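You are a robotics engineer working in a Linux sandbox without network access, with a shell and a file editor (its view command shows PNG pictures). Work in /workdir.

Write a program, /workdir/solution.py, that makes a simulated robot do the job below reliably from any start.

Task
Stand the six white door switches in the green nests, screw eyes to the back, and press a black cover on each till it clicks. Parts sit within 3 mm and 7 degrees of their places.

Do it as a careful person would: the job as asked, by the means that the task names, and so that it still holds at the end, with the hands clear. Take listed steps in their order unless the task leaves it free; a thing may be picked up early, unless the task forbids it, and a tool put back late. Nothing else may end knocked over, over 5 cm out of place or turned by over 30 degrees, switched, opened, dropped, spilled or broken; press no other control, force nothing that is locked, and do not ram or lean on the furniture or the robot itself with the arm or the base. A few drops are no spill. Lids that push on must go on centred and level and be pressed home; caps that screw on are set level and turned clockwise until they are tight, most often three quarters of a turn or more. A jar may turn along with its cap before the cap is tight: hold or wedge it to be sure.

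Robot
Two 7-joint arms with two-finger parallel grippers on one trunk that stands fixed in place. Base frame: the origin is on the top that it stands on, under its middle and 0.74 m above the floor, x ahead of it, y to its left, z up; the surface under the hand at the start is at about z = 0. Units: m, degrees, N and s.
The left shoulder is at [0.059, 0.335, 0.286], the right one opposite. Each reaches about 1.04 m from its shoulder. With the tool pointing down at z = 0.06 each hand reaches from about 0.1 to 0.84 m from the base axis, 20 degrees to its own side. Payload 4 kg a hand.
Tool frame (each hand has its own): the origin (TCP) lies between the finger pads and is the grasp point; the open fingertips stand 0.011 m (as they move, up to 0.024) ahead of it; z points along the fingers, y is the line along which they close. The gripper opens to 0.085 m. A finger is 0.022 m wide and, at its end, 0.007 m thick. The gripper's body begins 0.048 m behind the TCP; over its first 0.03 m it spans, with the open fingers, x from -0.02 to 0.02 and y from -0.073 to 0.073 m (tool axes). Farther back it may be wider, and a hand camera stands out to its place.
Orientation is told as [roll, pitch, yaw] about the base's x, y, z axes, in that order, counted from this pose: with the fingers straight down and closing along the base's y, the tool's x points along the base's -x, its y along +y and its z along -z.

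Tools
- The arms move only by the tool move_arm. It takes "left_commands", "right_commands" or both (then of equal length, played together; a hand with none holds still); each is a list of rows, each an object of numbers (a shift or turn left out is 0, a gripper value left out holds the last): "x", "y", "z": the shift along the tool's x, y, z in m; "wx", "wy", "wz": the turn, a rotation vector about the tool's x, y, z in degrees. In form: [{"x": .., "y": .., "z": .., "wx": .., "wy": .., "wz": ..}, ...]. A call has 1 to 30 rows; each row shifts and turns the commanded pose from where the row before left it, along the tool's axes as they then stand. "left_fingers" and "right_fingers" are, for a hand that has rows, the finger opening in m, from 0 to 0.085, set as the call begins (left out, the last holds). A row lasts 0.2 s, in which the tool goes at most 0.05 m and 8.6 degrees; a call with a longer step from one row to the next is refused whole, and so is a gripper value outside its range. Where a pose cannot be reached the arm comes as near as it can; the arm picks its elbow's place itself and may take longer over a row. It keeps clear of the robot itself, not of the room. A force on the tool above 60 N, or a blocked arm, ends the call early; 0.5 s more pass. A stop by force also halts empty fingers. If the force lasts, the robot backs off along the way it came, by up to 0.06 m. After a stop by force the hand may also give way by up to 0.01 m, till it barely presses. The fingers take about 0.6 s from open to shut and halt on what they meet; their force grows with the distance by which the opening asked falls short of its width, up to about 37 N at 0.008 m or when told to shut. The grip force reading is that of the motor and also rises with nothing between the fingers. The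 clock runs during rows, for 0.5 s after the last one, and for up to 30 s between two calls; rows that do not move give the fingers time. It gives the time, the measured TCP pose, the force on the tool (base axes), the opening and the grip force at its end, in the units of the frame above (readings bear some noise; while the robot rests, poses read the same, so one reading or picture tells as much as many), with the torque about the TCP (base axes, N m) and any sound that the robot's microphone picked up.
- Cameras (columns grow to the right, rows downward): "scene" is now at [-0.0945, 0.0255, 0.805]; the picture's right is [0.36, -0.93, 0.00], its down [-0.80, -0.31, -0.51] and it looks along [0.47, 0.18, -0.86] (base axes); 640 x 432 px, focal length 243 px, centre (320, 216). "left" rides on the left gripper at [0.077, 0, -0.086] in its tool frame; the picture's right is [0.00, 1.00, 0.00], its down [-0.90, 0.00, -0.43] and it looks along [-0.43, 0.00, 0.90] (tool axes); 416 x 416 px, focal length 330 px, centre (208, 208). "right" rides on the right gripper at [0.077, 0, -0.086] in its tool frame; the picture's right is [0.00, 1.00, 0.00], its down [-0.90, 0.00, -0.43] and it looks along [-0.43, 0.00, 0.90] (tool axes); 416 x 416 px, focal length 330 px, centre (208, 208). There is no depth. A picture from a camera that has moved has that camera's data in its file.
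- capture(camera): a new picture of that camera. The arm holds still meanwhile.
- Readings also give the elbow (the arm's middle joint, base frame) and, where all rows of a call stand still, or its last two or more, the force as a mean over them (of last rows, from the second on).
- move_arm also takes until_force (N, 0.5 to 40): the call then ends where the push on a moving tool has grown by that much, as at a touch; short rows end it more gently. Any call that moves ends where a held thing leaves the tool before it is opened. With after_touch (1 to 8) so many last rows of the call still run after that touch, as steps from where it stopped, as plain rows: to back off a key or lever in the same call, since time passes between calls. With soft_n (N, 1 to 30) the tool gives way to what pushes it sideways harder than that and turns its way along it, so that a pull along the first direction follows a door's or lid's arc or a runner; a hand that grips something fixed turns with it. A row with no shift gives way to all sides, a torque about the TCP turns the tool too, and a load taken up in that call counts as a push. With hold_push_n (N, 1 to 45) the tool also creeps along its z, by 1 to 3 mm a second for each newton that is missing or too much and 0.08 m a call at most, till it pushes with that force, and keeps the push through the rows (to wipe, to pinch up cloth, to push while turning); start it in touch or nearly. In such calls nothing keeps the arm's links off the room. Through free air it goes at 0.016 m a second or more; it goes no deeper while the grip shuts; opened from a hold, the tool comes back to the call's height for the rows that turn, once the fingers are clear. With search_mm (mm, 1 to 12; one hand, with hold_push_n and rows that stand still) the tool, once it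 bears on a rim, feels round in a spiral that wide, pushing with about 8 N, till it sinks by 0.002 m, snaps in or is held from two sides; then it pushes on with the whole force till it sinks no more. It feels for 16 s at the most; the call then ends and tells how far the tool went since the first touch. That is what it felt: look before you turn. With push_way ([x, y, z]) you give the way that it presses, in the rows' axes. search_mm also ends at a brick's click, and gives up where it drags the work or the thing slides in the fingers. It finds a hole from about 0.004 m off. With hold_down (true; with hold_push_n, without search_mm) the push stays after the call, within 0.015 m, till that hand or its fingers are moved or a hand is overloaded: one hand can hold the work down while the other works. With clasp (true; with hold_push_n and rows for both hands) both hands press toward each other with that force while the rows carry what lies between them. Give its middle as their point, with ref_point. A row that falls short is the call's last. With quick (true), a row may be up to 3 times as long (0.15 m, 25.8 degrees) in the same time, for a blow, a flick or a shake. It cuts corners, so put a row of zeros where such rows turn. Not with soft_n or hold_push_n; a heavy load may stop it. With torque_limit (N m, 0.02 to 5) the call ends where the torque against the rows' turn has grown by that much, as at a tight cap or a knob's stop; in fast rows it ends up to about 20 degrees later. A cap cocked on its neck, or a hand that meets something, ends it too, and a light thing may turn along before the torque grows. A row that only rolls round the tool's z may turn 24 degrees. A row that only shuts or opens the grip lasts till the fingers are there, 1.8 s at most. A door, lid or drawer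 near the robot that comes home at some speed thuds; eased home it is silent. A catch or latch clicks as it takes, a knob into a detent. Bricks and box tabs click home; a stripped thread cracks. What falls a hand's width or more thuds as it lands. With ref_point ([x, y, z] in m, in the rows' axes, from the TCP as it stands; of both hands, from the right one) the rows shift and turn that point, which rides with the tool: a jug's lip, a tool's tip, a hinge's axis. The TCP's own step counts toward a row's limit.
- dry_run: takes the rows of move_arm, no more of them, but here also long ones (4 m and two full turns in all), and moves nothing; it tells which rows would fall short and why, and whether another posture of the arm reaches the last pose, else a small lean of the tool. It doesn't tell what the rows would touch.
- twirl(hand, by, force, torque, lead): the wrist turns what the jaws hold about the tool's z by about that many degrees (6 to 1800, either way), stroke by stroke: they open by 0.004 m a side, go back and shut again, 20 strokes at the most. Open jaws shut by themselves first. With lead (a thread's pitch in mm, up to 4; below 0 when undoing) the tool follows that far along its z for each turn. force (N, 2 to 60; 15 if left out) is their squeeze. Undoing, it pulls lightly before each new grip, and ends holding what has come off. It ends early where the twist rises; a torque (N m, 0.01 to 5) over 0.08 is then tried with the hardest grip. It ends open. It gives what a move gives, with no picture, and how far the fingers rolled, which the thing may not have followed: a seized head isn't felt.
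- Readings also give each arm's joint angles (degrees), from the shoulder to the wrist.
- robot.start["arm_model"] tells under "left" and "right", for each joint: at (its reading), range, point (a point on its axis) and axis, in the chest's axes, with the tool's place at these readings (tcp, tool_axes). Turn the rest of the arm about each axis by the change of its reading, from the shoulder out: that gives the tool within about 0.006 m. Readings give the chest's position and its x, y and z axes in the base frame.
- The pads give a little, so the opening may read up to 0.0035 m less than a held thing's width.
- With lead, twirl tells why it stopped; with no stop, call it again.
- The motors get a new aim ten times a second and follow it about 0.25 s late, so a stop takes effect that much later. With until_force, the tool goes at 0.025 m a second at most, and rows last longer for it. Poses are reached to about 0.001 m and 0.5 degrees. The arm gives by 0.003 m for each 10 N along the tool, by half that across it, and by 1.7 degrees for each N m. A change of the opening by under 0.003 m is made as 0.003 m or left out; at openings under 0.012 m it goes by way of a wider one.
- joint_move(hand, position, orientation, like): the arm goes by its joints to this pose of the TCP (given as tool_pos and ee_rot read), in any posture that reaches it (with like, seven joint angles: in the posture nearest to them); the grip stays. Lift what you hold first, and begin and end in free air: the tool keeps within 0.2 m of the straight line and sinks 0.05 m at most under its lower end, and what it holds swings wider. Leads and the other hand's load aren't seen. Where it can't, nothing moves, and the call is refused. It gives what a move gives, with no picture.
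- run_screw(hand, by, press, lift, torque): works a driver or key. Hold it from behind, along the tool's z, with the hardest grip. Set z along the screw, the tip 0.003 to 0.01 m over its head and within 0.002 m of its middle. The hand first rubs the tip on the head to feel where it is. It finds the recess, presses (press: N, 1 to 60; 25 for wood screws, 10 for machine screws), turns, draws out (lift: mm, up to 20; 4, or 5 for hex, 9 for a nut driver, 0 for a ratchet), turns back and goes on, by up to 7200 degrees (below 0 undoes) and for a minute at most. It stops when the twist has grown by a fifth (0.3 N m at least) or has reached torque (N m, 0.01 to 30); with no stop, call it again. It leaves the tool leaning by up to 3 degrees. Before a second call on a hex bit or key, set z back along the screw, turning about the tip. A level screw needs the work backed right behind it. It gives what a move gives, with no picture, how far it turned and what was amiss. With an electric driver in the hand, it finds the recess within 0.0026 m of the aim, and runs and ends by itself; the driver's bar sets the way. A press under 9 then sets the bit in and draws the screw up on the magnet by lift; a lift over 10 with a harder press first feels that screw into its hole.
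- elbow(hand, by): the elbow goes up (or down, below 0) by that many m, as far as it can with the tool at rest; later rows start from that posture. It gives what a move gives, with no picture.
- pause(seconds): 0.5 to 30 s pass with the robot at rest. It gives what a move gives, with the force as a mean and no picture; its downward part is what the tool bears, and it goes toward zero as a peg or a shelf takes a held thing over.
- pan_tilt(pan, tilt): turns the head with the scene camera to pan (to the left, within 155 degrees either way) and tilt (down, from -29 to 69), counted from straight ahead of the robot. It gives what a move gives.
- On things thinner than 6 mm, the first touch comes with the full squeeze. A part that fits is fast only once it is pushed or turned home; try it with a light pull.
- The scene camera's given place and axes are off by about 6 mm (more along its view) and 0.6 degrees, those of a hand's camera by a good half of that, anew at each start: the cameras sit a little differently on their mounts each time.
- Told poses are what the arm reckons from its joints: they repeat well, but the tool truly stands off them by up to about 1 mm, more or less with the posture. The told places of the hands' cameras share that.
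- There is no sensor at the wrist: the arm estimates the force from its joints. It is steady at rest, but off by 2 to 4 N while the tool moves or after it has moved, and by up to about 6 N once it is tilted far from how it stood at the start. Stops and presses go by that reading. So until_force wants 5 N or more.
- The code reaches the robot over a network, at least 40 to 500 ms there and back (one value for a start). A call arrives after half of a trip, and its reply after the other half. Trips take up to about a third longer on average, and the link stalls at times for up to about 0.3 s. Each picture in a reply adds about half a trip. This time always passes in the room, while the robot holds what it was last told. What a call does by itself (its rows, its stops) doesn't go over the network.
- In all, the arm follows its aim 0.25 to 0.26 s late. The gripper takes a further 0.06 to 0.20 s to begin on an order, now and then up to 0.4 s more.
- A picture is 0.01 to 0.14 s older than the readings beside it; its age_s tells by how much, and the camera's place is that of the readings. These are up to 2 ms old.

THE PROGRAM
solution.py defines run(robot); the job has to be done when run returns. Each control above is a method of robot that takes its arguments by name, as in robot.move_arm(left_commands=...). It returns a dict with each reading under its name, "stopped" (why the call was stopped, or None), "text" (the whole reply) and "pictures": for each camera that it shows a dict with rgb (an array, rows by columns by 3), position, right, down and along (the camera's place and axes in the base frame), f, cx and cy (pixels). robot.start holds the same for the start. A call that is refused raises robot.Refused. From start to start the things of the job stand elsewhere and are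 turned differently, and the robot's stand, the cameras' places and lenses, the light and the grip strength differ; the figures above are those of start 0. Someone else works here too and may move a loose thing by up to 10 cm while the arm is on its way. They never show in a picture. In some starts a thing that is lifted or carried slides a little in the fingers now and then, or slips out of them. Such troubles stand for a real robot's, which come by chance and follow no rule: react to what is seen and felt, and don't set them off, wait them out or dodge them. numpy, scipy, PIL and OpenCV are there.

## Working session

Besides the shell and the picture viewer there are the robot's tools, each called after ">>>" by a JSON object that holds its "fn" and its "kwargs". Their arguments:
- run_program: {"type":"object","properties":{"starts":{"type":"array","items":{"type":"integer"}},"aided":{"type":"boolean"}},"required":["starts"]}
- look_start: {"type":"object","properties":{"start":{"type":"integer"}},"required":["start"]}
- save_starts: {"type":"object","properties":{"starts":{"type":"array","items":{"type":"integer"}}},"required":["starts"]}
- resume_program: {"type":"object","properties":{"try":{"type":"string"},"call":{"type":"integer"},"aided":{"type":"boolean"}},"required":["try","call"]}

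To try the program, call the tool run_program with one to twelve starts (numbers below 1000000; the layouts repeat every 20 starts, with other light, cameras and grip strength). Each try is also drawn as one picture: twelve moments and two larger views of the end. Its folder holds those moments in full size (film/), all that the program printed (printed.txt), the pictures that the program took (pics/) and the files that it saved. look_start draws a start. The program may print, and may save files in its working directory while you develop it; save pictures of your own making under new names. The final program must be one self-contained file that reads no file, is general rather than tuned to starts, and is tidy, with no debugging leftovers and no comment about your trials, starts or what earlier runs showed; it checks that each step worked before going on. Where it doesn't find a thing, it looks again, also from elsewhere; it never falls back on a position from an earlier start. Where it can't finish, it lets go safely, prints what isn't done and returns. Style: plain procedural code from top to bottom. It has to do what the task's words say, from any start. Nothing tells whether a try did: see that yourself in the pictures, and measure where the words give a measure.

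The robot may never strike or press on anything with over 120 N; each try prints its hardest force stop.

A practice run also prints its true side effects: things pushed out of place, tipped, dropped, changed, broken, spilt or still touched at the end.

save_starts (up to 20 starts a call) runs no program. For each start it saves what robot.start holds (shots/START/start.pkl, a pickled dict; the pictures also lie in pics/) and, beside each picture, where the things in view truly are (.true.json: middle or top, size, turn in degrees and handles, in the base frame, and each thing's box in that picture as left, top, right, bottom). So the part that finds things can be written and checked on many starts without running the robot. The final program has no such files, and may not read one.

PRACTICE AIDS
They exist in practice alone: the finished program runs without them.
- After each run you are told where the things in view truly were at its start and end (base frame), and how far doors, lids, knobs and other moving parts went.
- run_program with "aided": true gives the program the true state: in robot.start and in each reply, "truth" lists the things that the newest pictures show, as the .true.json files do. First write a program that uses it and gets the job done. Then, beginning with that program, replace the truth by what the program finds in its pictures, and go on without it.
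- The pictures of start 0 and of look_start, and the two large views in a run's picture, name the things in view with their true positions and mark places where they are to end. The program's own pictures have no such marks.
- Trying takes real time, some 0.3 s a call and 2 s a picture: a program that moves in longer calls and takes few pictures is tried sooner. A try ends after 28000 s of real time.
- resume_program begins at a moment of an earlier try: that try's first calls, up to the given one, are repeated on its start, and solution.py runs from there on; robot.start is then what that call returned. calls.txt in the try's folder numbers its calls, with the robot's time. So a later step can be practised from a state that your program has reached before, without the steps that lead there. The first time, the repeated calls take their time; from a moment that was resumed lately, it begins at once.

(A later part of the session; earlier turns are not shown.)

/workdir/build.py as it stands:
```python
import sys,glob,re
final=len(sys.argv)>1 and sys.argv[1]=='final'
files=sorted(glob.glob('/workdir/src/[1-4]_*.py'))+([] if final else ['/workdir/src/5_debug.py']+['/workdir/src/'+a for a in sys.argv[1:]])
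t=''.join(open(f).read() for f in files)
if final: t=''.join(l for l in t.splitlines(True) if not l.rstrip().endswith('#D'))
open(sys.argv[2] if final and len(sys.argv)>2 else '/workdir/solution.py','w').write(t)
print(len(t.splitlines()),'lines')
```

```bash
cd /workdir; for d in runs/035_*; do echo $d; grep -B12 -A14 "DELIVERY FAILED" $d/log.txt | grep -vE "level|refit" | cut -c1-300; done; grep -c "DELIVERY FAILED" runs/02[0-9]_*/log.txt runs/030_*/log.txt | grep -v ":0"
```

```text
runs/035_start317
272  595/ 67   in nest cover 4 0.67 (-0.27 -0.41 0.32 -0.43 0.97 0.51)
273  598/ 68 PLAN cover right nest None part <158.7 357.6 0.0|0.0 0.0 -66.3> tool <167.2 338.2 25.7|180.0 -50.0 113.7> to <144.9 160.3 2.0|0.0 0.0 180.0> 22.4 37 lean 50 50
276  602/ 68   see cover 0.68 [0.78 [0.74 0.99 0.0] 0.2] <158.7 356.9 0.0|0.0 0.0 -66.0>
279  606/ 68   grip 22.4 31.9 err (-0.2 -0 -0)
281  609/ 68     dry run right 15 row 13 (row 13: the arm would meet the robot's body; short by 0.036 m and 4.0 degrees; another posture of the arm reaches the last pose)
282  610/ 68     dry run right 22 row 20 (row 20: the arm would meet the robot's body; short by 0.03 m and 4.0 degrees; another posture of the arm reaches the last pose)
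283  611/ 68     dry run right 15 row 14 (row 14: the arm would meet the robot's body; short by 0.024 m and 3.0 degrees; another posture of the arm reaches the last pose)
284  612/ 68     dry run right 24 row 21 (row 21: the arm would meet the robot's body; short by 0.02 m and 3.0 degrees; another posture of the arm reaches the last pose)
285  613/ 68     dry run right 15 row 14 (row 14: the arm would meet the robot's body; short by 0.022 m and 2.0 degrees; another posture of the arm reaches the last pose)
286  614/ 68     dry run right 24 row 21 (row 21: the arm would meet the robot's body; short by 0.03 m and 4.0 degrees; another posture of the arm reaches the last pose)
286  614/ 68 DELIVERY FAILED
289  619/ 68     move right 12 {'until_force': 8} <167.2 338.2 23.7|-180.0 -50.0 113.7> err (0.2 -0.3 1.8) 0.0 F [-2.8 -1.3 4.9] w 22.4 None 
298  631/ 71   see cover 0.76 [0.86 [0.85 0.97 0.0] -0.2] <158.7 357.3 0.0|0.0 0.0 -66.8>
300  641/ 73     move right 24 {} <440.0 -330.0 340.0|180.0 0.0 -0.0> err (-0.2 -0.3 -2.1) 0.2 F [-1.5 1.4 0.5] w 84.8 None 
302  642/ 73 PLAN cover left nest None part <158.7 357.3 0.0|0.0 0.0 -66.8> tool <167.0 337.9 25.7|180.0 -50.0 113.2> to <148.7 39.0 2.0|0.0 0.0 -45.0> 22.4 29 lean 50 50
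306  647/ 73   see cover 0.76 [0.79 [0.69 0.99 0.0] 0.2] <158.2 357.7 0.0|0.0 0.0 -66.7>
309  651/ 73   grip 22.4 31.9 err (-0.2 -0.2 0.2)
322  688/ 75   see cover 0.73 [0.88 [0.79 0.98 0.0] -0.0] <148.9 39.3 0.0|0.0 0.0 -45.4>
runs/035_start437
269  550/ 65   in nest cover 4 0.73 (-0.32 -0.53 -0.1 -0.41 -0.51 -0.16)
270  556/ 68 PLAN cover right nest None part <158.1 357.5 0.0|0.0 0.0 -66.1> tool <166.6 338.2 25.7|180.0 -50.0 113.9> to <144.9 159.9 2.0|0.0 0.0 180.0> 22.4 29 lean 50 50
274  560/ 68   see cover 0.74 [0.81 [0.67 1.0 0.0] 0.1] <158.7 356.4 0.0|0.0 0.0 -65.8>
277  563/ 68   grip 22.3 28.0 err (-0.4 -0.2 -0.3)
279  565/ 69     dry run right 20 row 18 (row 18: the arm would meet the robot's body; short by 0.022 m and 3.0 degrees; another posture of the arm reaches the last pose)
280  566/ 69     dry run right 15 row 13 (row 13: the arm would meet the robot's body; short by 0.047 m and 5.0 degrees; another posture of the arm reaches the last pose)
281  567/ 69     dry run right 22 row 20 (row 20: the arm would meet the robot's body; short by 0.034 m and 5.0 degrees; another posture of the arm reaches the last pose)
282  568/ 69     dry run right 15 row 13 (row 13: the arm would meet the robot's body; short by 0.047 m and 5.0 degrees; another posture of the arm reaches the last pose)
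283  569/ 69     dry run right 24 row 21 (row 21: the arm would meet the robot's body; short by 0.02 m and 3.0 degrees; another posture of the arm reaches the last pose)
284  569/ 69     dry run right 15 row 14 (row 14: the arm would meet the robot's body; short by 0.022 m and 2.0 degrees; another posture of the arm reaches the last pose)
284  569/ 69 DELIVERY FAILED
296  586/ 72   see cover 0.7 [0.82 [0.78 0.99 0.0] -0.0] <158.4 357.3 0.0|0.0 0.0 -66.3>
299  595/ 74 PLAN cover left nest None part <158.4 357.3 0.0|0.0 0.0 -66.3> tool <166.9 338.0 25.7|-180.0 -50.0 113.7> to <147.0 187.7 2.0|0.0 0.0 -90.0> 22.4 29 lean 50 50
303  600/ 74   see cover 0.7 [0.8 [0.65 1.0 0.0] 0.2] <158.0 357.7 0.0|0.0 0.0 -65.9>
306  603/ 74   grip 22.3 27.8 err (-0.8 -0.1 0.5)
316  618/ 76   see cover 0.75 [0.8 [0.85 0.98 0.0] -0.2] <147.4 187.8 0.0|0.0 0.0 -90.4>
319  623/ 76 PLAN cover right nest 5 part <147.4 187.8 0.0|0.0 0.0 -90.4> tool <147.4 190.8 25.9|180.0 0.0 89.6> to <239.1 75.7 33.8|-0.1 -0.1 -0.0> 22.4 37 lean 0 0
323  629/ 76   see cover 0.75 [0.71 [0.69 1.0 0.0] -0.5] <147.3 187.5 0.0|0.0 0.0 -90.5>
runs/025_start223/log.txt:1
runs/026_start234/log.txt:2
runs/026_start237/log.txt:1
runs/030_start316/log.txt:1
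```

```bash
cd /workdir; python3 build.py final; md5sum solution.py final_029.py; wc -l solution.py; python3 -c "import ast;ast.parse(open('solution.py').read());print('ok')"; grep -nE "truth|open\(|pickle|imwrite|\.save\(|DEBUG|debug|dev" solution.py | head -20
```

```text
1462 lines
69cdd891935473e4f9e6dbdaa3c415b3  solution.py
69cdd891935473e4f9e6dbdaa3c415b3  final_029.py
1462 solution.py
ok
```

>>> {"fn": "run_program", "kwargs": {"starts": [503,509,514]}}

```text
start 503: the program ran to its end; ended at 533 s after 351 calls; force stops 0; side effects: none; picture: runs/036_start503/film.png
truly, at the start (base frame, m): white door switch middle [0.192, -0.061, 0.008], turned 13.0 degrees; white door switch middle [0.192, -0.126, 0.008], turned 1.0 degrees; white door switch middle [0.272, -0.063, 0.008], turned -20.0 degrees; white door switch middle [0.272, -0.126, 0.008], turned -4.0 degrees; white door switch middle [0.352, -0.063, 0.008], turned -20.0 degrees; white door switch middle [0.352, -0.126, 0.008], turned 7.0 degrees; black switch cover middle [0.223, 0.21, 0.008], turned -23.0 degrees; black switch cover middle [0.237, 0.304, 0.008], turned 2.0 degrees; black switch cover middle [0.331, 0.258, 0.008], turned -168.0 degrees; black switch cover middle [0.055, 0.196, 0.008], turned -137.0 degrees; black switch cover middle [0.327, 0.318, 0.008], turned -94.0 degrees; black switch cover middle [0.172, 0.294, 0.008], turned 90.0 degrees; fifth cover tip middle [0.327, 0.331, 0.018], slid to 0.0 (shut 0.0, open 0.004); sixth switch plunger middle [0.356, -0.125, 0.031], slid to 0.0 (shut 0.0, open 0.008); fifth switch plunger middle [0.355, -0.064, 0.031], slid to 0.0 (shut 0.0, open 0.008); third cover tip middle [0.345, 0.261, 0.018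], slid to 0.0 (shut 0.0, open 0.004)
truly, at the end (base frame, m): white door switch middle [0.239, 0.08, 0.024], turned 0.0 degrees; white door switch middle [0.313, 0.027, 0.024], turned 0.0 degrees; white door switch middle [0.239, 0.026, 0.024], turned 1.0 degrees; white door switch middle [0.313, 0.135, 0.024], turned 0.0 degrees; white door switch middle [0.313, 0.081, 0.024], turned 0.0 degrees; black switch cover middle [0.313, 0.027, 0.041], turned 0.0 degrees; black switch cover middle [0.313, 0.135, 0.041], turned 0.0 degrees; black switch cover middle [0.313, 0.081, 0.041], turned 0.0 degrees; black switch cover middle [0.239, 0.08, 0.041], turned 0.0 degrees; black switch cover middle [0.238, 0.134, 0.041], turned 0.0 degrees; black switch cover middle [0.239, 0.026, 0.041], turned 1.0 degrees; leaflet middle [0.487, -0.43, 0.133], turned -90.0 degrees; leaflet middle [0.417, 0.71, 0.133], turned -90.0 degrees; yellow slider middle [0.338, -0.29, 0.008], turned -100.0 degrees; white terminal base middle [0.283, -0.315, 0.014], turned -82.0 degrees; steel spring middle [0.283, -0.255, 0.007], turned -90.0 degrees
truly, parts that move: fifth cover tip slides from 0 (shut) to 4 (open) mm: 0 at the start, 0 to 0 on the way, 0 at the end; sixth switch plunger slides from 0 (shut) to 8 (open) mm: 0 at the start, 0 to 0 on the way, 0 at the end; fifth switch plunger slides from 0 (shut) to 8 (open) mm: 0 at the start, 0 to 7.8 on the way, 0 at the end; third cover tip slides from 0 (shut) to 4 (open) mm: 0 at the start, 0 to 0 on the way, 0 at the end; first cover tip slides from 0 (shut) to 4 (open) mm: 0 at the start, 0 to 0 on the way, 0 at the end; sixth cover tip slides from 0 (shut) to 4 (open) mm: 0 at the start, 0 to 0 on the way, 0 at the end; fourth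 cover tip slides from 0 (shut) to 4 (open) mm: 0 at the start, 0 to 0 on the way, 0 at the end; first switch plunger slides from 0 (shut) to 8 (open) mm: 0 at the start, 0 to 0 on the way, 0 at the end
Every nest has its switch.
Every nest has its cover.

start 509: the program ran to its end; ended at 496 s after 349 calls; force stops 0; side effects: none; picture: runs/036_start509/film.png
truly, at the start (base frame, m): white door switch middle [0.242, -0.061, 0.008], turned 13.0 degrees; white door switch middle [0.242, -0.126, 0.008], turned 1.0 degrees; white door switch middle [0.322, -0.063, 0.008], turned -20.0 degrees; white door switch middle [0.322, -0.126, 0.008], turned -4.0 degrees; white door switch middle [0.402, -0.063, 0.008], turned -20.0 degrees; white door switch middle [0.402, -0.126, 0.008], turned 7.0 degrees; black switch cover middle [0.217, 0.011, 0.008], turned 68.0 degrees; black switch cover middle [0.297, 0.261, 0.008], turned 0.0 degrees; black switch cover middle [0.137, 0.029, 0.008], turned 120.0 degrees; black switch cover middle [0.166, 0.158, 0.008], turned -64.0 degrees; black switch cover middle [0.126, 0.253, 0.008], turned -43.0 degrees; black switch cover middle [0.212, 0.09, 0.008], turned 175.0 degrees; leaflet middle [0.565, 0.036, 0.133], turned -86.0 degrees; sixth switch plunger middle [0.406, -0.125, 0.031], slid to 0.0 (shut 0.0, open 0.008); fifth switch plunger middle [0.405, -0.064, 0.031], slid to 0.0 (shut 0.0, open 0.008); fourth switch plunger middle [0.326, -0.126, 0.031], slid to 0.0 (shut 0.0, open 0.008)
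truly, at the end (base frame, m): white door switch middle [0.288, 0.026, 0.024], turned 0.0 degrees; white door switch middle [0.362, 0.026, 0.024], turned 0.0 degrees; white door switch middle [0.288, 0.081, 0.024], turned 0.0 degrees; white door switch middle [0.363, 0.133, 0.024], turned -3.0 degrees; white door switch middle [0.363, 0.081, 0.024], turned 0.0 degrees; black switch cover middle [0.288, 0.026, 0.041], turned 0.0 degrees; black switch cover middle [0.363, 0.133, 0.041], turned -3.0 degrees; black switch cover middle [0.288, 0.081, 0.041], turned 0.0 degrees; black switch cover middle [0.362, 0.026, 0.041], turned 0.0 degrees; black switch cover middle [0.363, 0.081, 0.041], turned 0.0 degrees; black switch cover middle [0.288, 0.134, 0.041], turned 0.0 degrees; leaflet middle [0.537, -0.43, 0.133], turned -90.0 degrees; leaflet middle [0.466, 0.71, 0.133], turned -90.0 degrees; yellow slider middle [0.388, -0.29, 0.008], turned -100.0 degrees; white terminal base middle [0.333, -0.315, 0.014], turned -82.0 degrees; black plunger middle [0.263, -0.333, 0.035], turned -90.0 degrees
truly, parts that move: sixth switch plunger slides from 0 (shut) to 8 (open) mm: 0 at the start, 0 to 7.4 on the way, 0 at the end; fifth switch plunger slides from 0 (shut) to 8 (open) mm: 0 at the start, 0 to 0 on the way, 0 at the end; fourth switch plunger slides from 0 (shut) to 8 (open) mm: 0 at the start, 0 to 0 on the way, 0 at the end; fourth cover tip slides from 0 (shut) to 4 (open) mm: 0 at the start, 0 to 0 on the way, 0 at the end; sixth cover tip slides from 0 (shut) to 4 (open) mm: 0 at the start, 0 to 0 on the way, 0 at the end; fifth cover tip slides from 0 (shut) to 4 (open) mm: 0 at the start, 0 to 0 on the way, 0 at the end; first switch plunger slides from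 0 (shut) to 8 (open) mm: 0 at the start, 0 to 0 on the way, 0 at the end; first cover tip slides from 0 (shut) to 4 (open) mm: 0 at the start, 0 to 0 on the way, 0 at the end
Every nest has its switch.
Every nest has its cover.

start 514: the program ran to its end; ended at 468 s after 352 calls; force stops 0; side effects: none; picture: runs/036_start514/film.png
truly, at the start (base frame, m): white door switch middle [0.242, -0.061, 0.008], turned 13.0 degrees; white door switch middle [0.242, -0.126, 0.008], turned 1.0 degrees; white door switch middle [0.322, -0.063, 0.008], turned -20.0 degrees; white door switch middle [0.322, -0.126, 0.008], turned -4.0 degrees; white door switch middle [0.402, -0.063, 0.008], turned -20.0 degrees; white door switch middle [0.402, -0.126, 0.008], turned 7.0 degrees; black switch cover middle [0.318, 0.255, 0.008], turned 121.0 degrees; black switch cover middle [0.185, 0.182, 0.008], turned -37.0 degrees; black switch cover middle [0.418, 0.181, 0.008], turned -65.0 degrees; black switch cover middle [0.404, 0.339, 0.008], turned 103.0 degrees; black switch cover middle [0.424, 0.107, 0.008], turned -91.0 degrees; black switch cover middle [0.188, 0.034, 0.008], turned -71.0 degrees; fourth cover tip middle [0.407, 0.325, 0.018], slid to 0.0 (shut 0.0, open 0.004); third cover tip middle [0.412, 0.194, 0.018], slid to 0.0 (shut 0.0, open 0.004); first cover tip middle [0.325, 0.243, 0.018], slid to 0.0 (shut 0.0, open 0.004); fifth switch plunger middle [0.405, -0.064, 0.031], slid to 0.0 (shut 0.0, open 0.008)
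truly, at the end (base frame, m): white door switch middle [0.289, 0.026, 0.024], turned 0.0 degrees; white door switch middle [0.288, 0.135, 0.024], turned 0.0 degrees; white door switch middle [0.363, 0.026, 0.024], turned 0.0 degrees; white door switch middle [0.289, 0.08, 0.024], turned -1.0 degrees; white door switch middle [0.362, 0.134, 0.024], turned 0.0 degrees; white door switch middle [0.363, 0.081, 0.024], turned 0.0 degrees; black switch cover middle [0.363, 0.081, 0.041], turned 0.0 degrees; black switch cover middle [0.363, 0.026, 0.041], turned 0.0 degrees; black switch cover middle [0.289, 0.08, 0.041], turned -1.0 degrees; black switch cover middle [0.362, 0.134, 0.041], turned 0.0 degrees; black switch cover middle [0.289, 0.026, 0.041], turned 0.0 degrees; black switch cover middle [0.288, 0.135, 0.041], turned 0.0 degrees; leaflet middle [0.537, -0.43, 0.133], turned -90.0 degrees; leaflet middle [0.466, 0.71, 0.133], turned -90.0 degrees; yellow slider middle [0.388, -0.29, 0.008], turned -100.0 degrees; white terminal base middle [0.333, -0.315, 0.014], turned -82.0 degrees
truly, parts that move: fourth cover tip slides from 0 (shut) to 4 (open) mm: 0 at the start, 0 to 0 on the way, 0 at the end; third cover tip slides from 0 (shut) to 4 (open) mm: 0 at the start, 0 to 0 on the way, 0 at the end; first cover tip slides from 0 (shut) to 4 (open) mm: 0 at the start, 0 to 0 on the way, 0 at the end; fifth switch plunger slides from 0 (shut) to 8 (open) mm: 0 at the start, 0 to 7.7 on the way, 0 at the end; fifth cover tip slides from 0 (shut) to 4 (open) mm: 0 at the start, 0 to 0 on the way, 0 at the end; second cover tip slides from 0 (shut) to 4 (open) mm: 0 at the start, 0 to 0 on the way, 0 at the end; sixth cover tip slides from 0 (shut) to 4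 (open) mm: 0 at the start, 0 to 0 on the way, 0 at the end; first switch plunger slides from 0 (shut) to 8 (open) mm: 0 at the start, 0 to 6.4 on the way, 0 at the end
Every nest has its switch.
Every nest has its cover.
```

View /workdir/runs/036_start503/film.png

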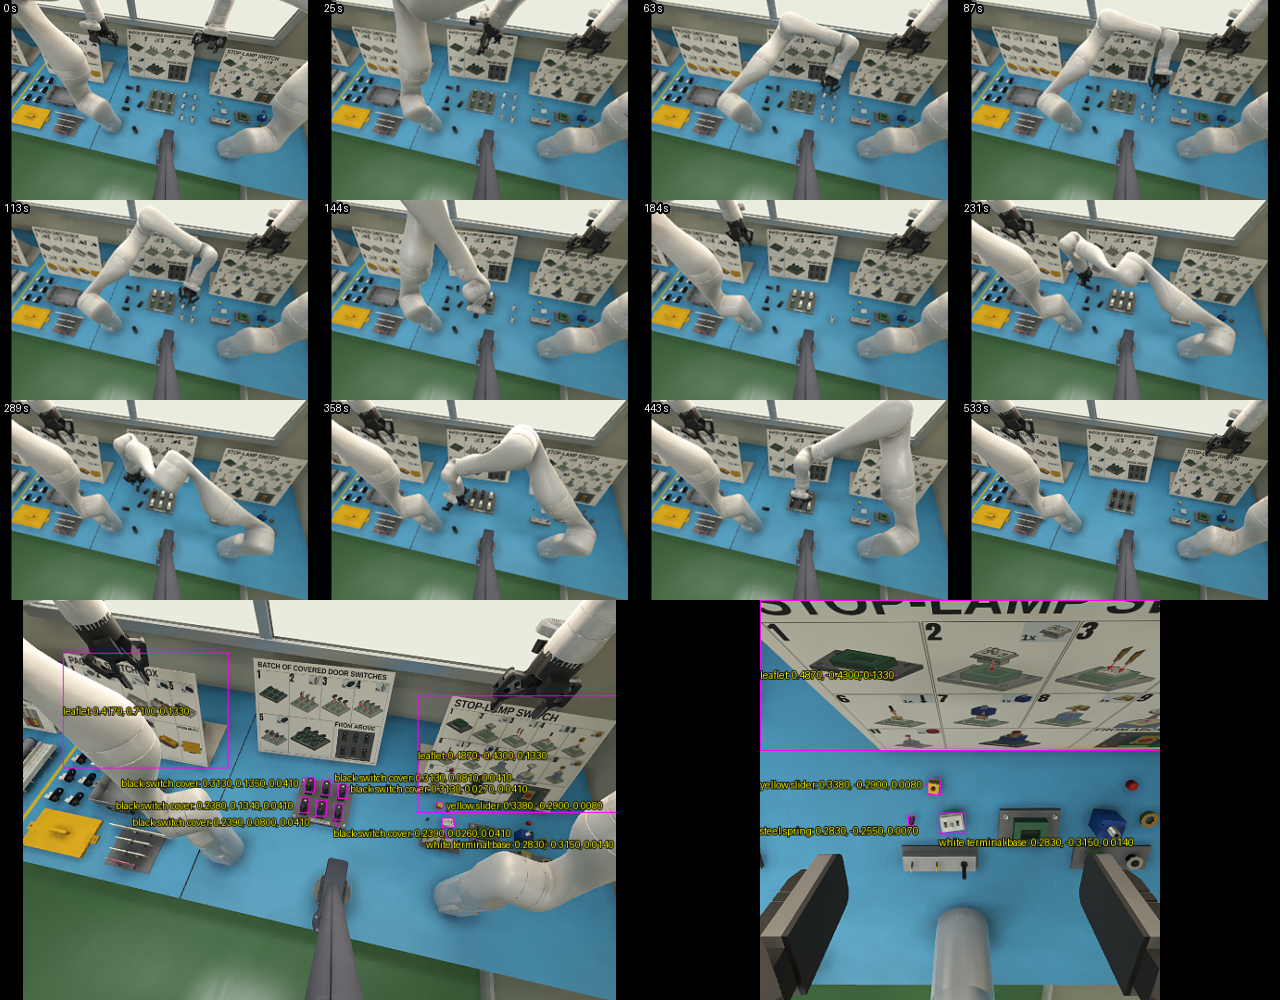

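View /workdir/runs/036_start509/film.png

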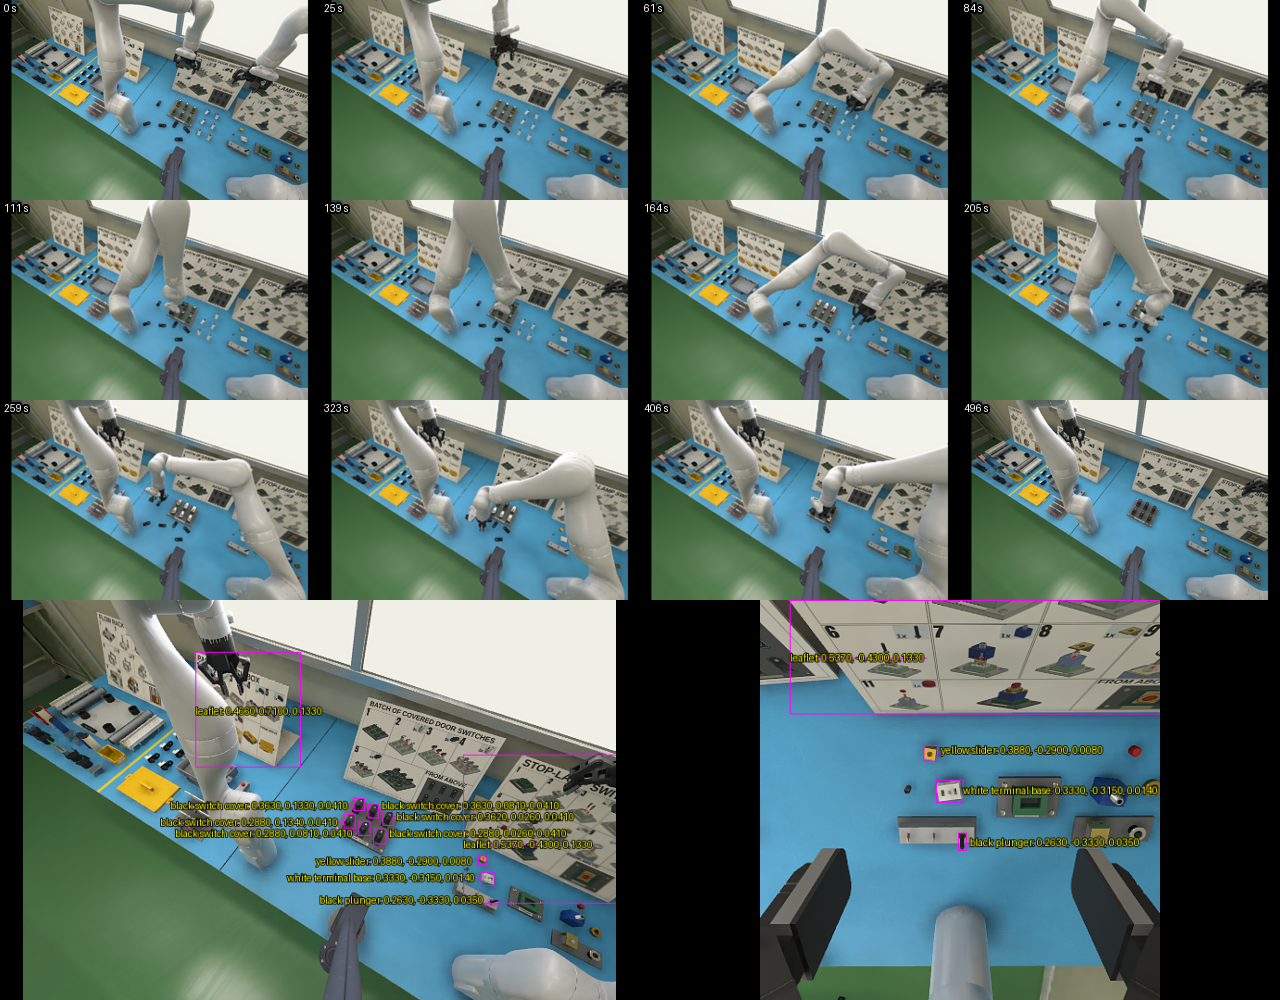

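View /workdir/runs/036_start514/film.png

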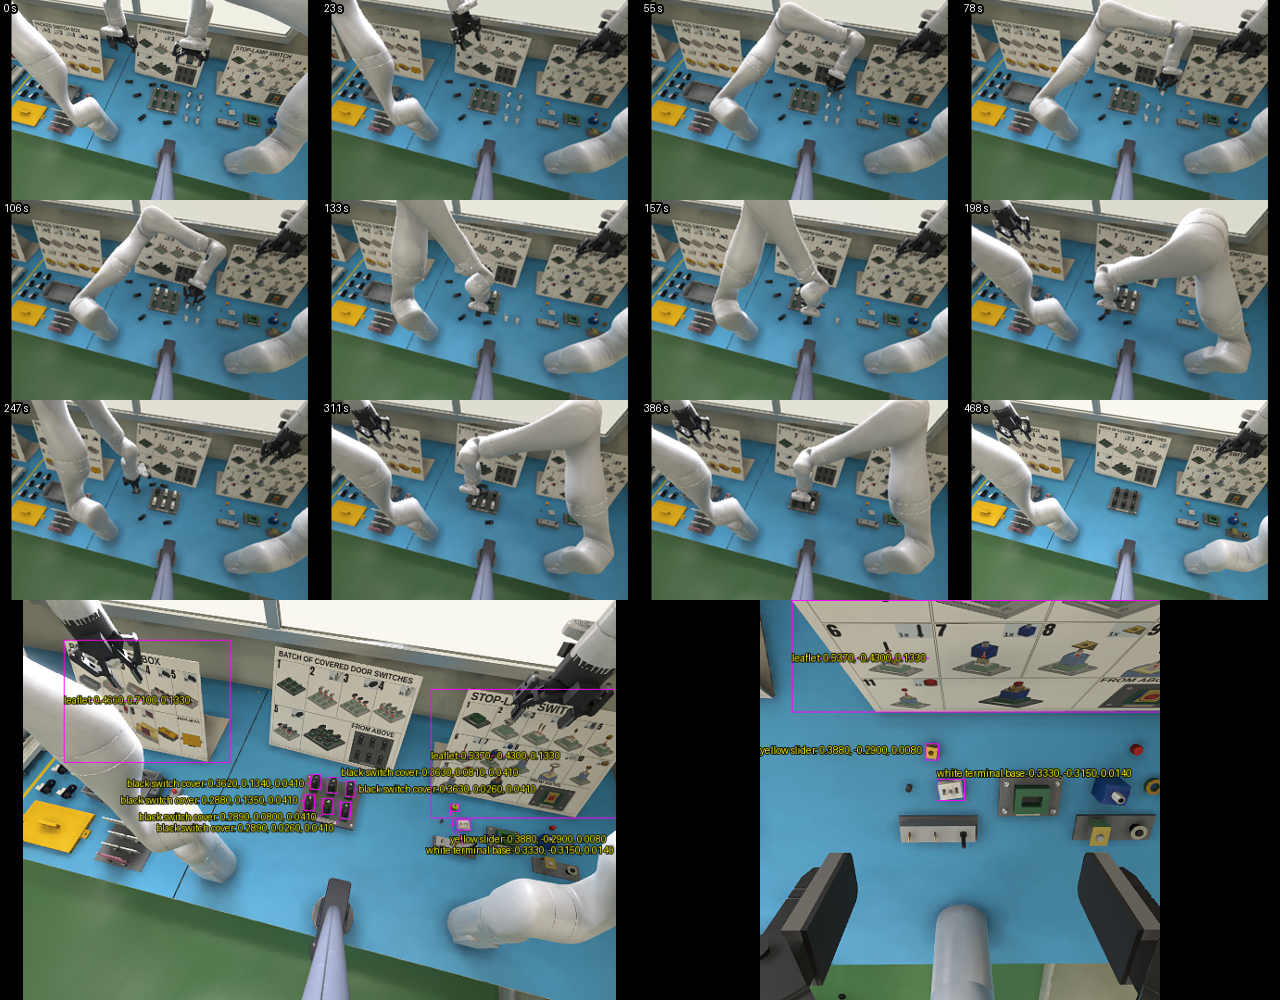

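```bash
cd /workdir; for s in 503 509 514; do echo "== $s"; cat runs/036_start$s/printed.txt; grep -ciE "thud" runs/036_start$s/calls.txt; grep -ciE "click" runs/036_start$s/calls.txt; head -5 runs/036_start$s/calls.txt | cut -c1-200; done; md5sum solution.py
```

```text
== 503
Every nest has its switch.
Every nest has its cover.
0
0
1 0.3 s dry_run
2 6.5 s move_arm
3 6.8 s dry_run
4 8.2 s move_arm
5 10.9 s move_arm
== 509
Every nest has its switch.
Every nest has its cover.
0
0
1 0.2 s dry_run
2 6.3 s move_arm
3 6.5 s dry_run
4 7.8 s move_arm
5 12.5 s move_arm
== 514
Every nest has its switch.
Every nest has its cover.
0
0
1 0.2 s dry_run
2 6.1 s move_arm
3 7.1 s move_arm
4 7.2 s dry_run
5 8.6 s move_arm
69cdd891935473e4f9e6dbdaa3c415b3  solution.py
```

```bash
cd /workdir; ls -t *.py | head -20; ls runs/036_start503 | head; ls runs/036_start503/pics | head -5; for s in 503 509 514; do echo "== $s"; awk '{print $4}' runs/036_start$s/calls.txt | sort | uniq -c; ls runs/036_start$s/pics/*.png | wc -l; done; cat runs/036_start503/pics/$(ls runs/036_start503/pics | grep json | sed -n 20p)
```

```text
solution.py
t_anom.py
final_029.py
t_seq.py
t_last.py
t_land.py
t_glare.py
t_near.py
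q.py
t_probe.py
t_same.py
t_stray2.py
t_aim.py
t_ih.py
t_ih_dump.py
t_press2.py
t_press.py
t_sp.py
t_plan.py
t_sur.py
calls.txt
film
film.png
pics
printed.txt
solution.py
000_left.json
000_left.png
000_right.json
000_right.png
000_scene.json
== 503
     57 capture
     62 dry_run
    232 move_arm
60
== 509
     57 capture
     60 dry_run
    232 move_arm
60
== 514
     56 capture
     62 dry_run
    234 move_arm
59
{"position": [0.2017, 0.0233, 0.1597], "right": [0.0019, 0.9999, 0.0107], "down": [0.7578, -0.0084, 0.6525], "along": [0.6525, 0.0069, -0.7578], "f": 329.8, "cx": 208.0, "cy": 208.0, "age_s": 0.099}
```

```bash
cd /workdir; cat t_anom.py; echo ------; cat t_seq.py; echo ------; cat t_last.py
```

```text
import sys,glob,json,os,re,numpy as np
import solution as S
from PIL import Image, ImageDraw
def seq(d):
    fs=[f for f in sorted(glob.glob(d+'/pics/*.json')) if not os.path.basename(f).startswith('000')]
    rows=[]
    for f in fs:
        j=json.load(open(f)); R=np.c_[j['right'],j['down'],j['along']]
        cam=S.frame(np.array(j['position'])*1000,R); tool=cam@np.linalg.inv(S.MOUNT)
        tip=S.apply(tool,(0,0,20)); look=cam[:3,3]-cam[:3,2]*cam[2,3]/cam[2,2]
        rows.append((f[:-5]+'.png',tip,look,np.linalg.norm(look-cam[:3,3])))
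    fx=rows[-1][2]; s=''
    for n,tip,look,dist in rows:
        onfix=abs(tip[0]-fx[0])<62 and abs(tip[1]-fx[1])<72
        s+=('V' if dist>400 else 'v') if dist>235 and tip[2]>88 else ('L' if tip[2]<63 else 'C') if onfix else 'P'
    return s,rows
pat,n,out=sys.argv[1],int(sys.argv[2]),sys.argv[3]
found=[]
for d in sorted(glob.glob(os.environ['R'])):
    s,rows=seq(d)
    for m in re.finditer(pat,s): found.append((d[-3:],rows[m.start():m.start()+n]))
Z=int(sys.argv[4]) if len(sys.argv)>4 else 270
sheet=Image.new('RGB',(n*Z,len(found)*Z))
for i,(name,rows) in enumerate(found):
    for k,r in enumerate(rows):
        im=Image.open(r[0]).convert('RGB').resize((Z,Z),Image.LANCZOS)
        ImageDraw.Draw(im).text((4,4),name+' '+os.path.basename(r[0])[:-4]+' tip %d %d %d'%tuple(r[1])+' at %d %d'%tuple(r[2][:2]),fill=(255,255,0))
        sheet.paste(im,(k*Z,i*Z))
sheet.save(out); print(len(found))
------
import sys,glob,json,os,numpy as np
import solution as S
for d in sorted(sum((glob.glob(a) for a in sys.argv[1:]),[])):
    fs=[f for f in sorted(glob.glob(d+'/pics/*.json')) if not os.path.basename(f).startswith('000')]
    rows=[]
    for f in fs:
        j=json.load(open(f)); R=np.c_[j['right'],j['down'],j['along']]
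        cam=S.frame(np.array(j['position'])*1000,R); tool=cam@np.linalg.inv(S.MOUNT)
        tip=S.apply(tool,(0,0,20)); look=cam[:3,3]-cam[:3,2]*cam[2,3]/cam[2,2]
        rows.append((os.path.basename(f)[:-5],tip,look,np.linalg.norm(look-cam[:3,3])))
    fx=rows[-1][2]
    s=''
    for n,tip,look,dist in rows:
        onfix=abs(tip[0]-fx[0])<62 and abs(tip[1]-fx[1])<72
        if dist>235 and tip[2]>88: c='V' if dist>400 else 'v'
        elif onfix: c='L' if tip[2]<63 else 'C'
        else: c='P'
        s+=c
    print(d[-3:],len(rows),s.replace('PLC','.'), '|', s)
------
import sys,glob
from PIL import Image, ImageDraw
runs=sorted(glob.glob(sys.argv[1]))
W=4; S=330
sheet=Image.new('RGB',(W*S,((len(runs)+W-1)//W)*S))
for i,d in enumerate(runs):
    f=sorted(glob.glob(d+'/pics/*.png'))[-1]
    im=Image.open(f).convert('RGB').crop((68,68,348,348)).resize((S,S),Image.LANCZOS)
    ImageDraw.Draw(im).text((4,4),d[-3:],fill=(255,255,0))
    sheet.paste(im,((i%W)*S,(i//W)*S))
sheet.save(sys.argv[2])
```

```bash
cd /workdir; python3 t_seq.py 'runs/036_start*'; python3 t_last.py 'runs/036_start*' last036.png
```

```text
503 57 VVVVVVVV.....vvv.Pvv..PvvV...Pv.v | VVVVVVVVPLCPLCPLCPLCPLCvvvPLCPvvPLCPLCPvvVPLCPLCPLCPvPLCv
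509 57 VVVVVVVVPLvv.....vvv....PLLC.PvPv.v | VVVVVVVVPLvvPLCPLCPLCPLCPLCvvvPLCPLCPLCPLCPLLCPLCPvPvPLCv
514 56 VVVVVVVV.PLLC...VVV....Pvv.Pv.Pv.v | VVVVVVVVPLCPLLCPLCPLCPLCVVVPLCPLCPLCPLCPvvPLCPvPLCPvPLCv
```

View /workdir/last036.png

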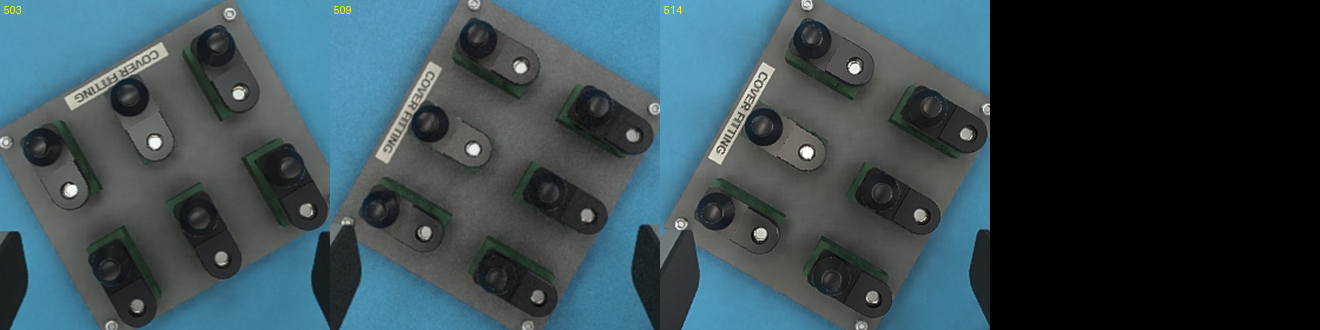

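```bash
cd /workdir; R='runs/036_start*' python3 t_anom.py 'PLv|Pv' 4 an036.png 300
```

```text
9
```

View /workdir/an036.png

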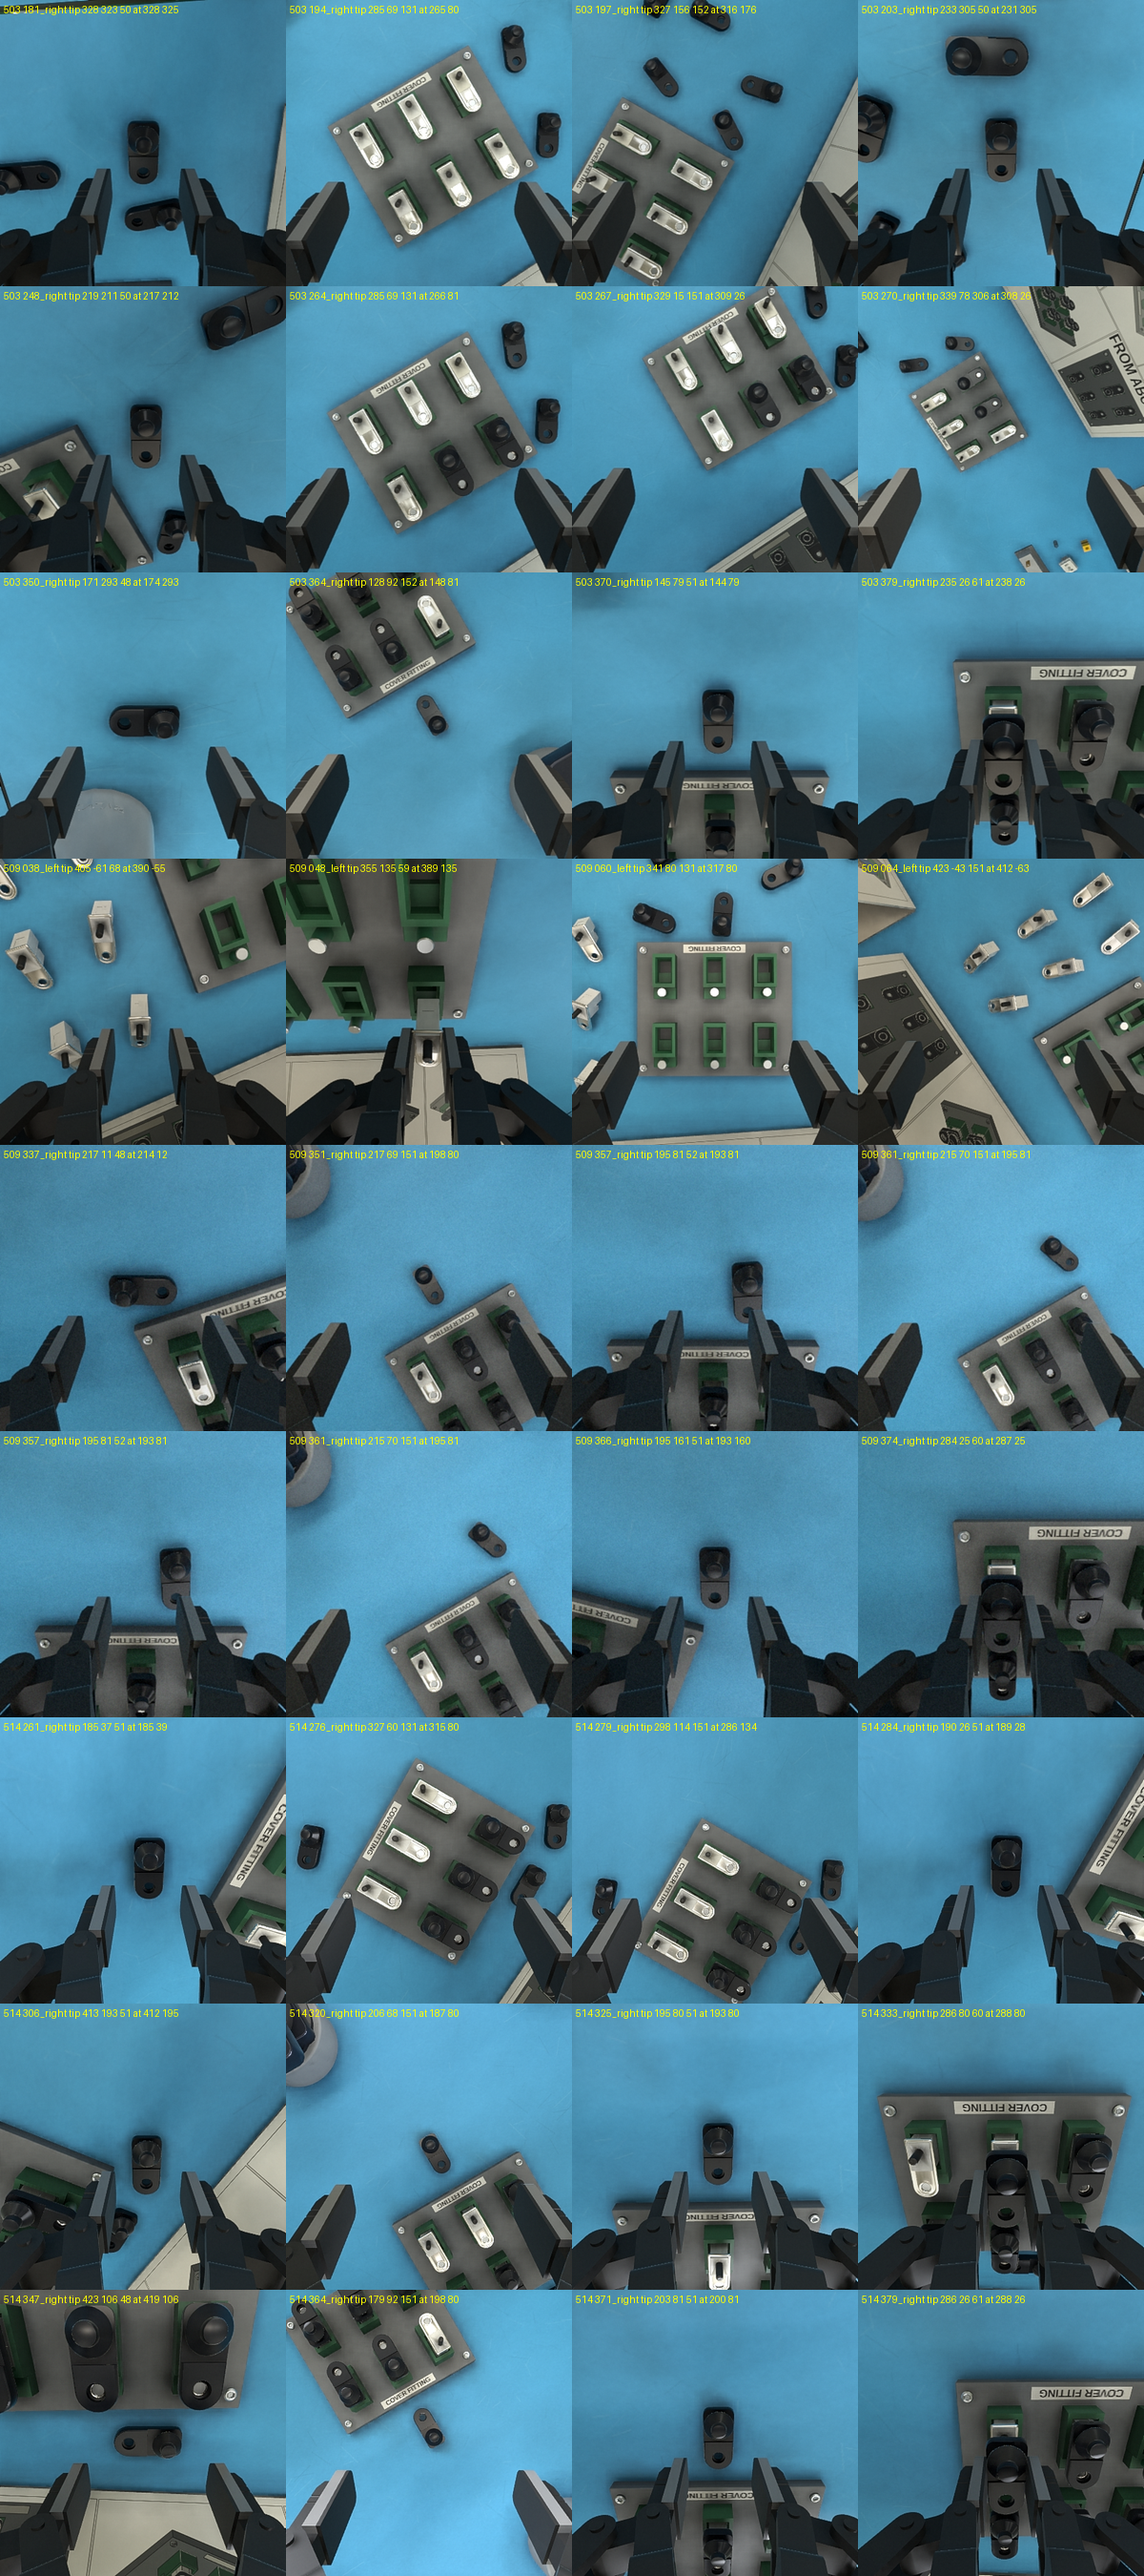

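```bash
cd /workdir; grep -nE "^def " solution.py | sed -n '60,140p'; ls runs/036_start503/pics | grep json | tr '\n' ' '
```

```text
602:def middle(part):
606:def resting(kind, axes, place, floor=0.0):
612:def settled(kind, pose):
618:def in_front(pic):
623:def explained(pic, shape, pose, region):
633:def coverage(pic, part):
645:def fit_loose(pics, kind, pose):
659:def overlap(pic, kind, pose, shifts):
671:def recognise(pics, guesses, rise, tries):
681:def patches(pic, z):
693:def weigh_pixels(pic, stray=None):
712:def take_stock(pic, strict=False):
739:def accept(part):
755:def find_stray(pics, kind, place):
766:def find_in_hand(pic):
780:def seat_pose(kind, nest):
784:def fit_at_seat(pic, kind, nest):
791:def nest_level(pic, nest):
803:def find_in_nest(pic, kind, nest):
812:def tool_pose(hand):
816:def grip_width(hand):
820:def rows(start, path):
825:def move(hand, path, **options):
838:def line(start, end, stride=40.0):
844:def arrive(hand, path):
861:def go_straight(hand, goal):
865:def feel_to(hand, goal, force=8, stride=5):
870:def set_fingers(hand, opening):
875:def polar(hand, pose):
888:def from_polar(hand, values):
895:def stretch(hand, pose):
899:def in_reach(hand, pose):
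904:def sweep(hand, start, end, timing):
917:def routes(hand, start, goal, points, heights):
937:def rehearse(hand, legs):
948:def carried_points(opening, kind=None, pose=None):
953:def travel(hand, goal):
963:def park(hand):
970:def make_way_for(hand):
974:def unfold_wrist(hand):
993:def capture(hand):
999:def view(target, distance, variant=0, hands=tuple(SIDE)):
1034:def survey(variant=0):
1046:def all_found(kind):
1051:def view_near_fixture(place, distance, variant):
1058:def seek_stray(kind, place):
1074:def look_around(kind, place):
1085:def inspect():
1097:def open_nests(kind):
1101:def candidates(kind):
1108:def hands_for(part):
1114:def can_hold(hand, pose, hold, heights):
1121:def looks_down(pose, hold):
1126:def nests_for(kind, hand, hold, heights):
1130:def fitting_plans(part, heights, around_nests):
1138:def clears_bench(pose, hold):
1144:def released(kind, axes, place=(0, 0)):
1148:def shifting_grasps(kind, pose, skew, overhead=True):
1163:def onward_ways(kind, rest, around_nests):
1172:def free_spots(part, rest, ways, heights):
1182:def shifting_plans(part, heights, around_nests):
1200:def gist(plan):
1206:def workable(plan):
1219:def choose_plan(kind, tries):
1232:def lose_track_of(part):
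1237:def holding(hand):
1241:def approach(plan):
1255:def pick(plan):
1287:def let_go(hand):
1294:def line_up(plan):
1314:def height_over(hand, pose):
1318:def work_in(hand, force):
1325:def insert_switch(hand, put):
1333:def press_cover(hand, put):
1348:def fit(plan):
1366:def lay_down(hand, pose):
1376:def put_away(hand, pose):
1384:def deliver(plan):
1405:def fit_all(kind):
1428:def assemble():
1444:def run(robot):
000_left.json 000_right.json 000_scene.json 010_left.json 012_left.json 013_left.json 017_left.json 021_left.json 024_left.json 028_left.json 031_left.json 039_left.json 049_left.json 057_left.json 061_left.json 071_left.json 078_left.json 083_left.json 093_left.json 100_left.json 104_left.json 114_left.json 121_left.json 125_left.json 134_left.json 141_left.json 152_right.json 154_right.json 155_right.json 159_right.json 168_right.json 175_right.json 181_right.json 194_right.json 197_right.json 203_right.json 211_right.json 220_right.json 225_right.json 233_right.json 244_right.json 248_right.json 264_right.json 267_right.json 270_right.json 275_right.json 284_right.json 295_right.json 300_right.json 308_right.json 320_right.json 326_right.json 334_right.json 345_right.json 350_right.json 364_right.json 370_right.json 379_right.json 387_right.json 392_right.json 
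```

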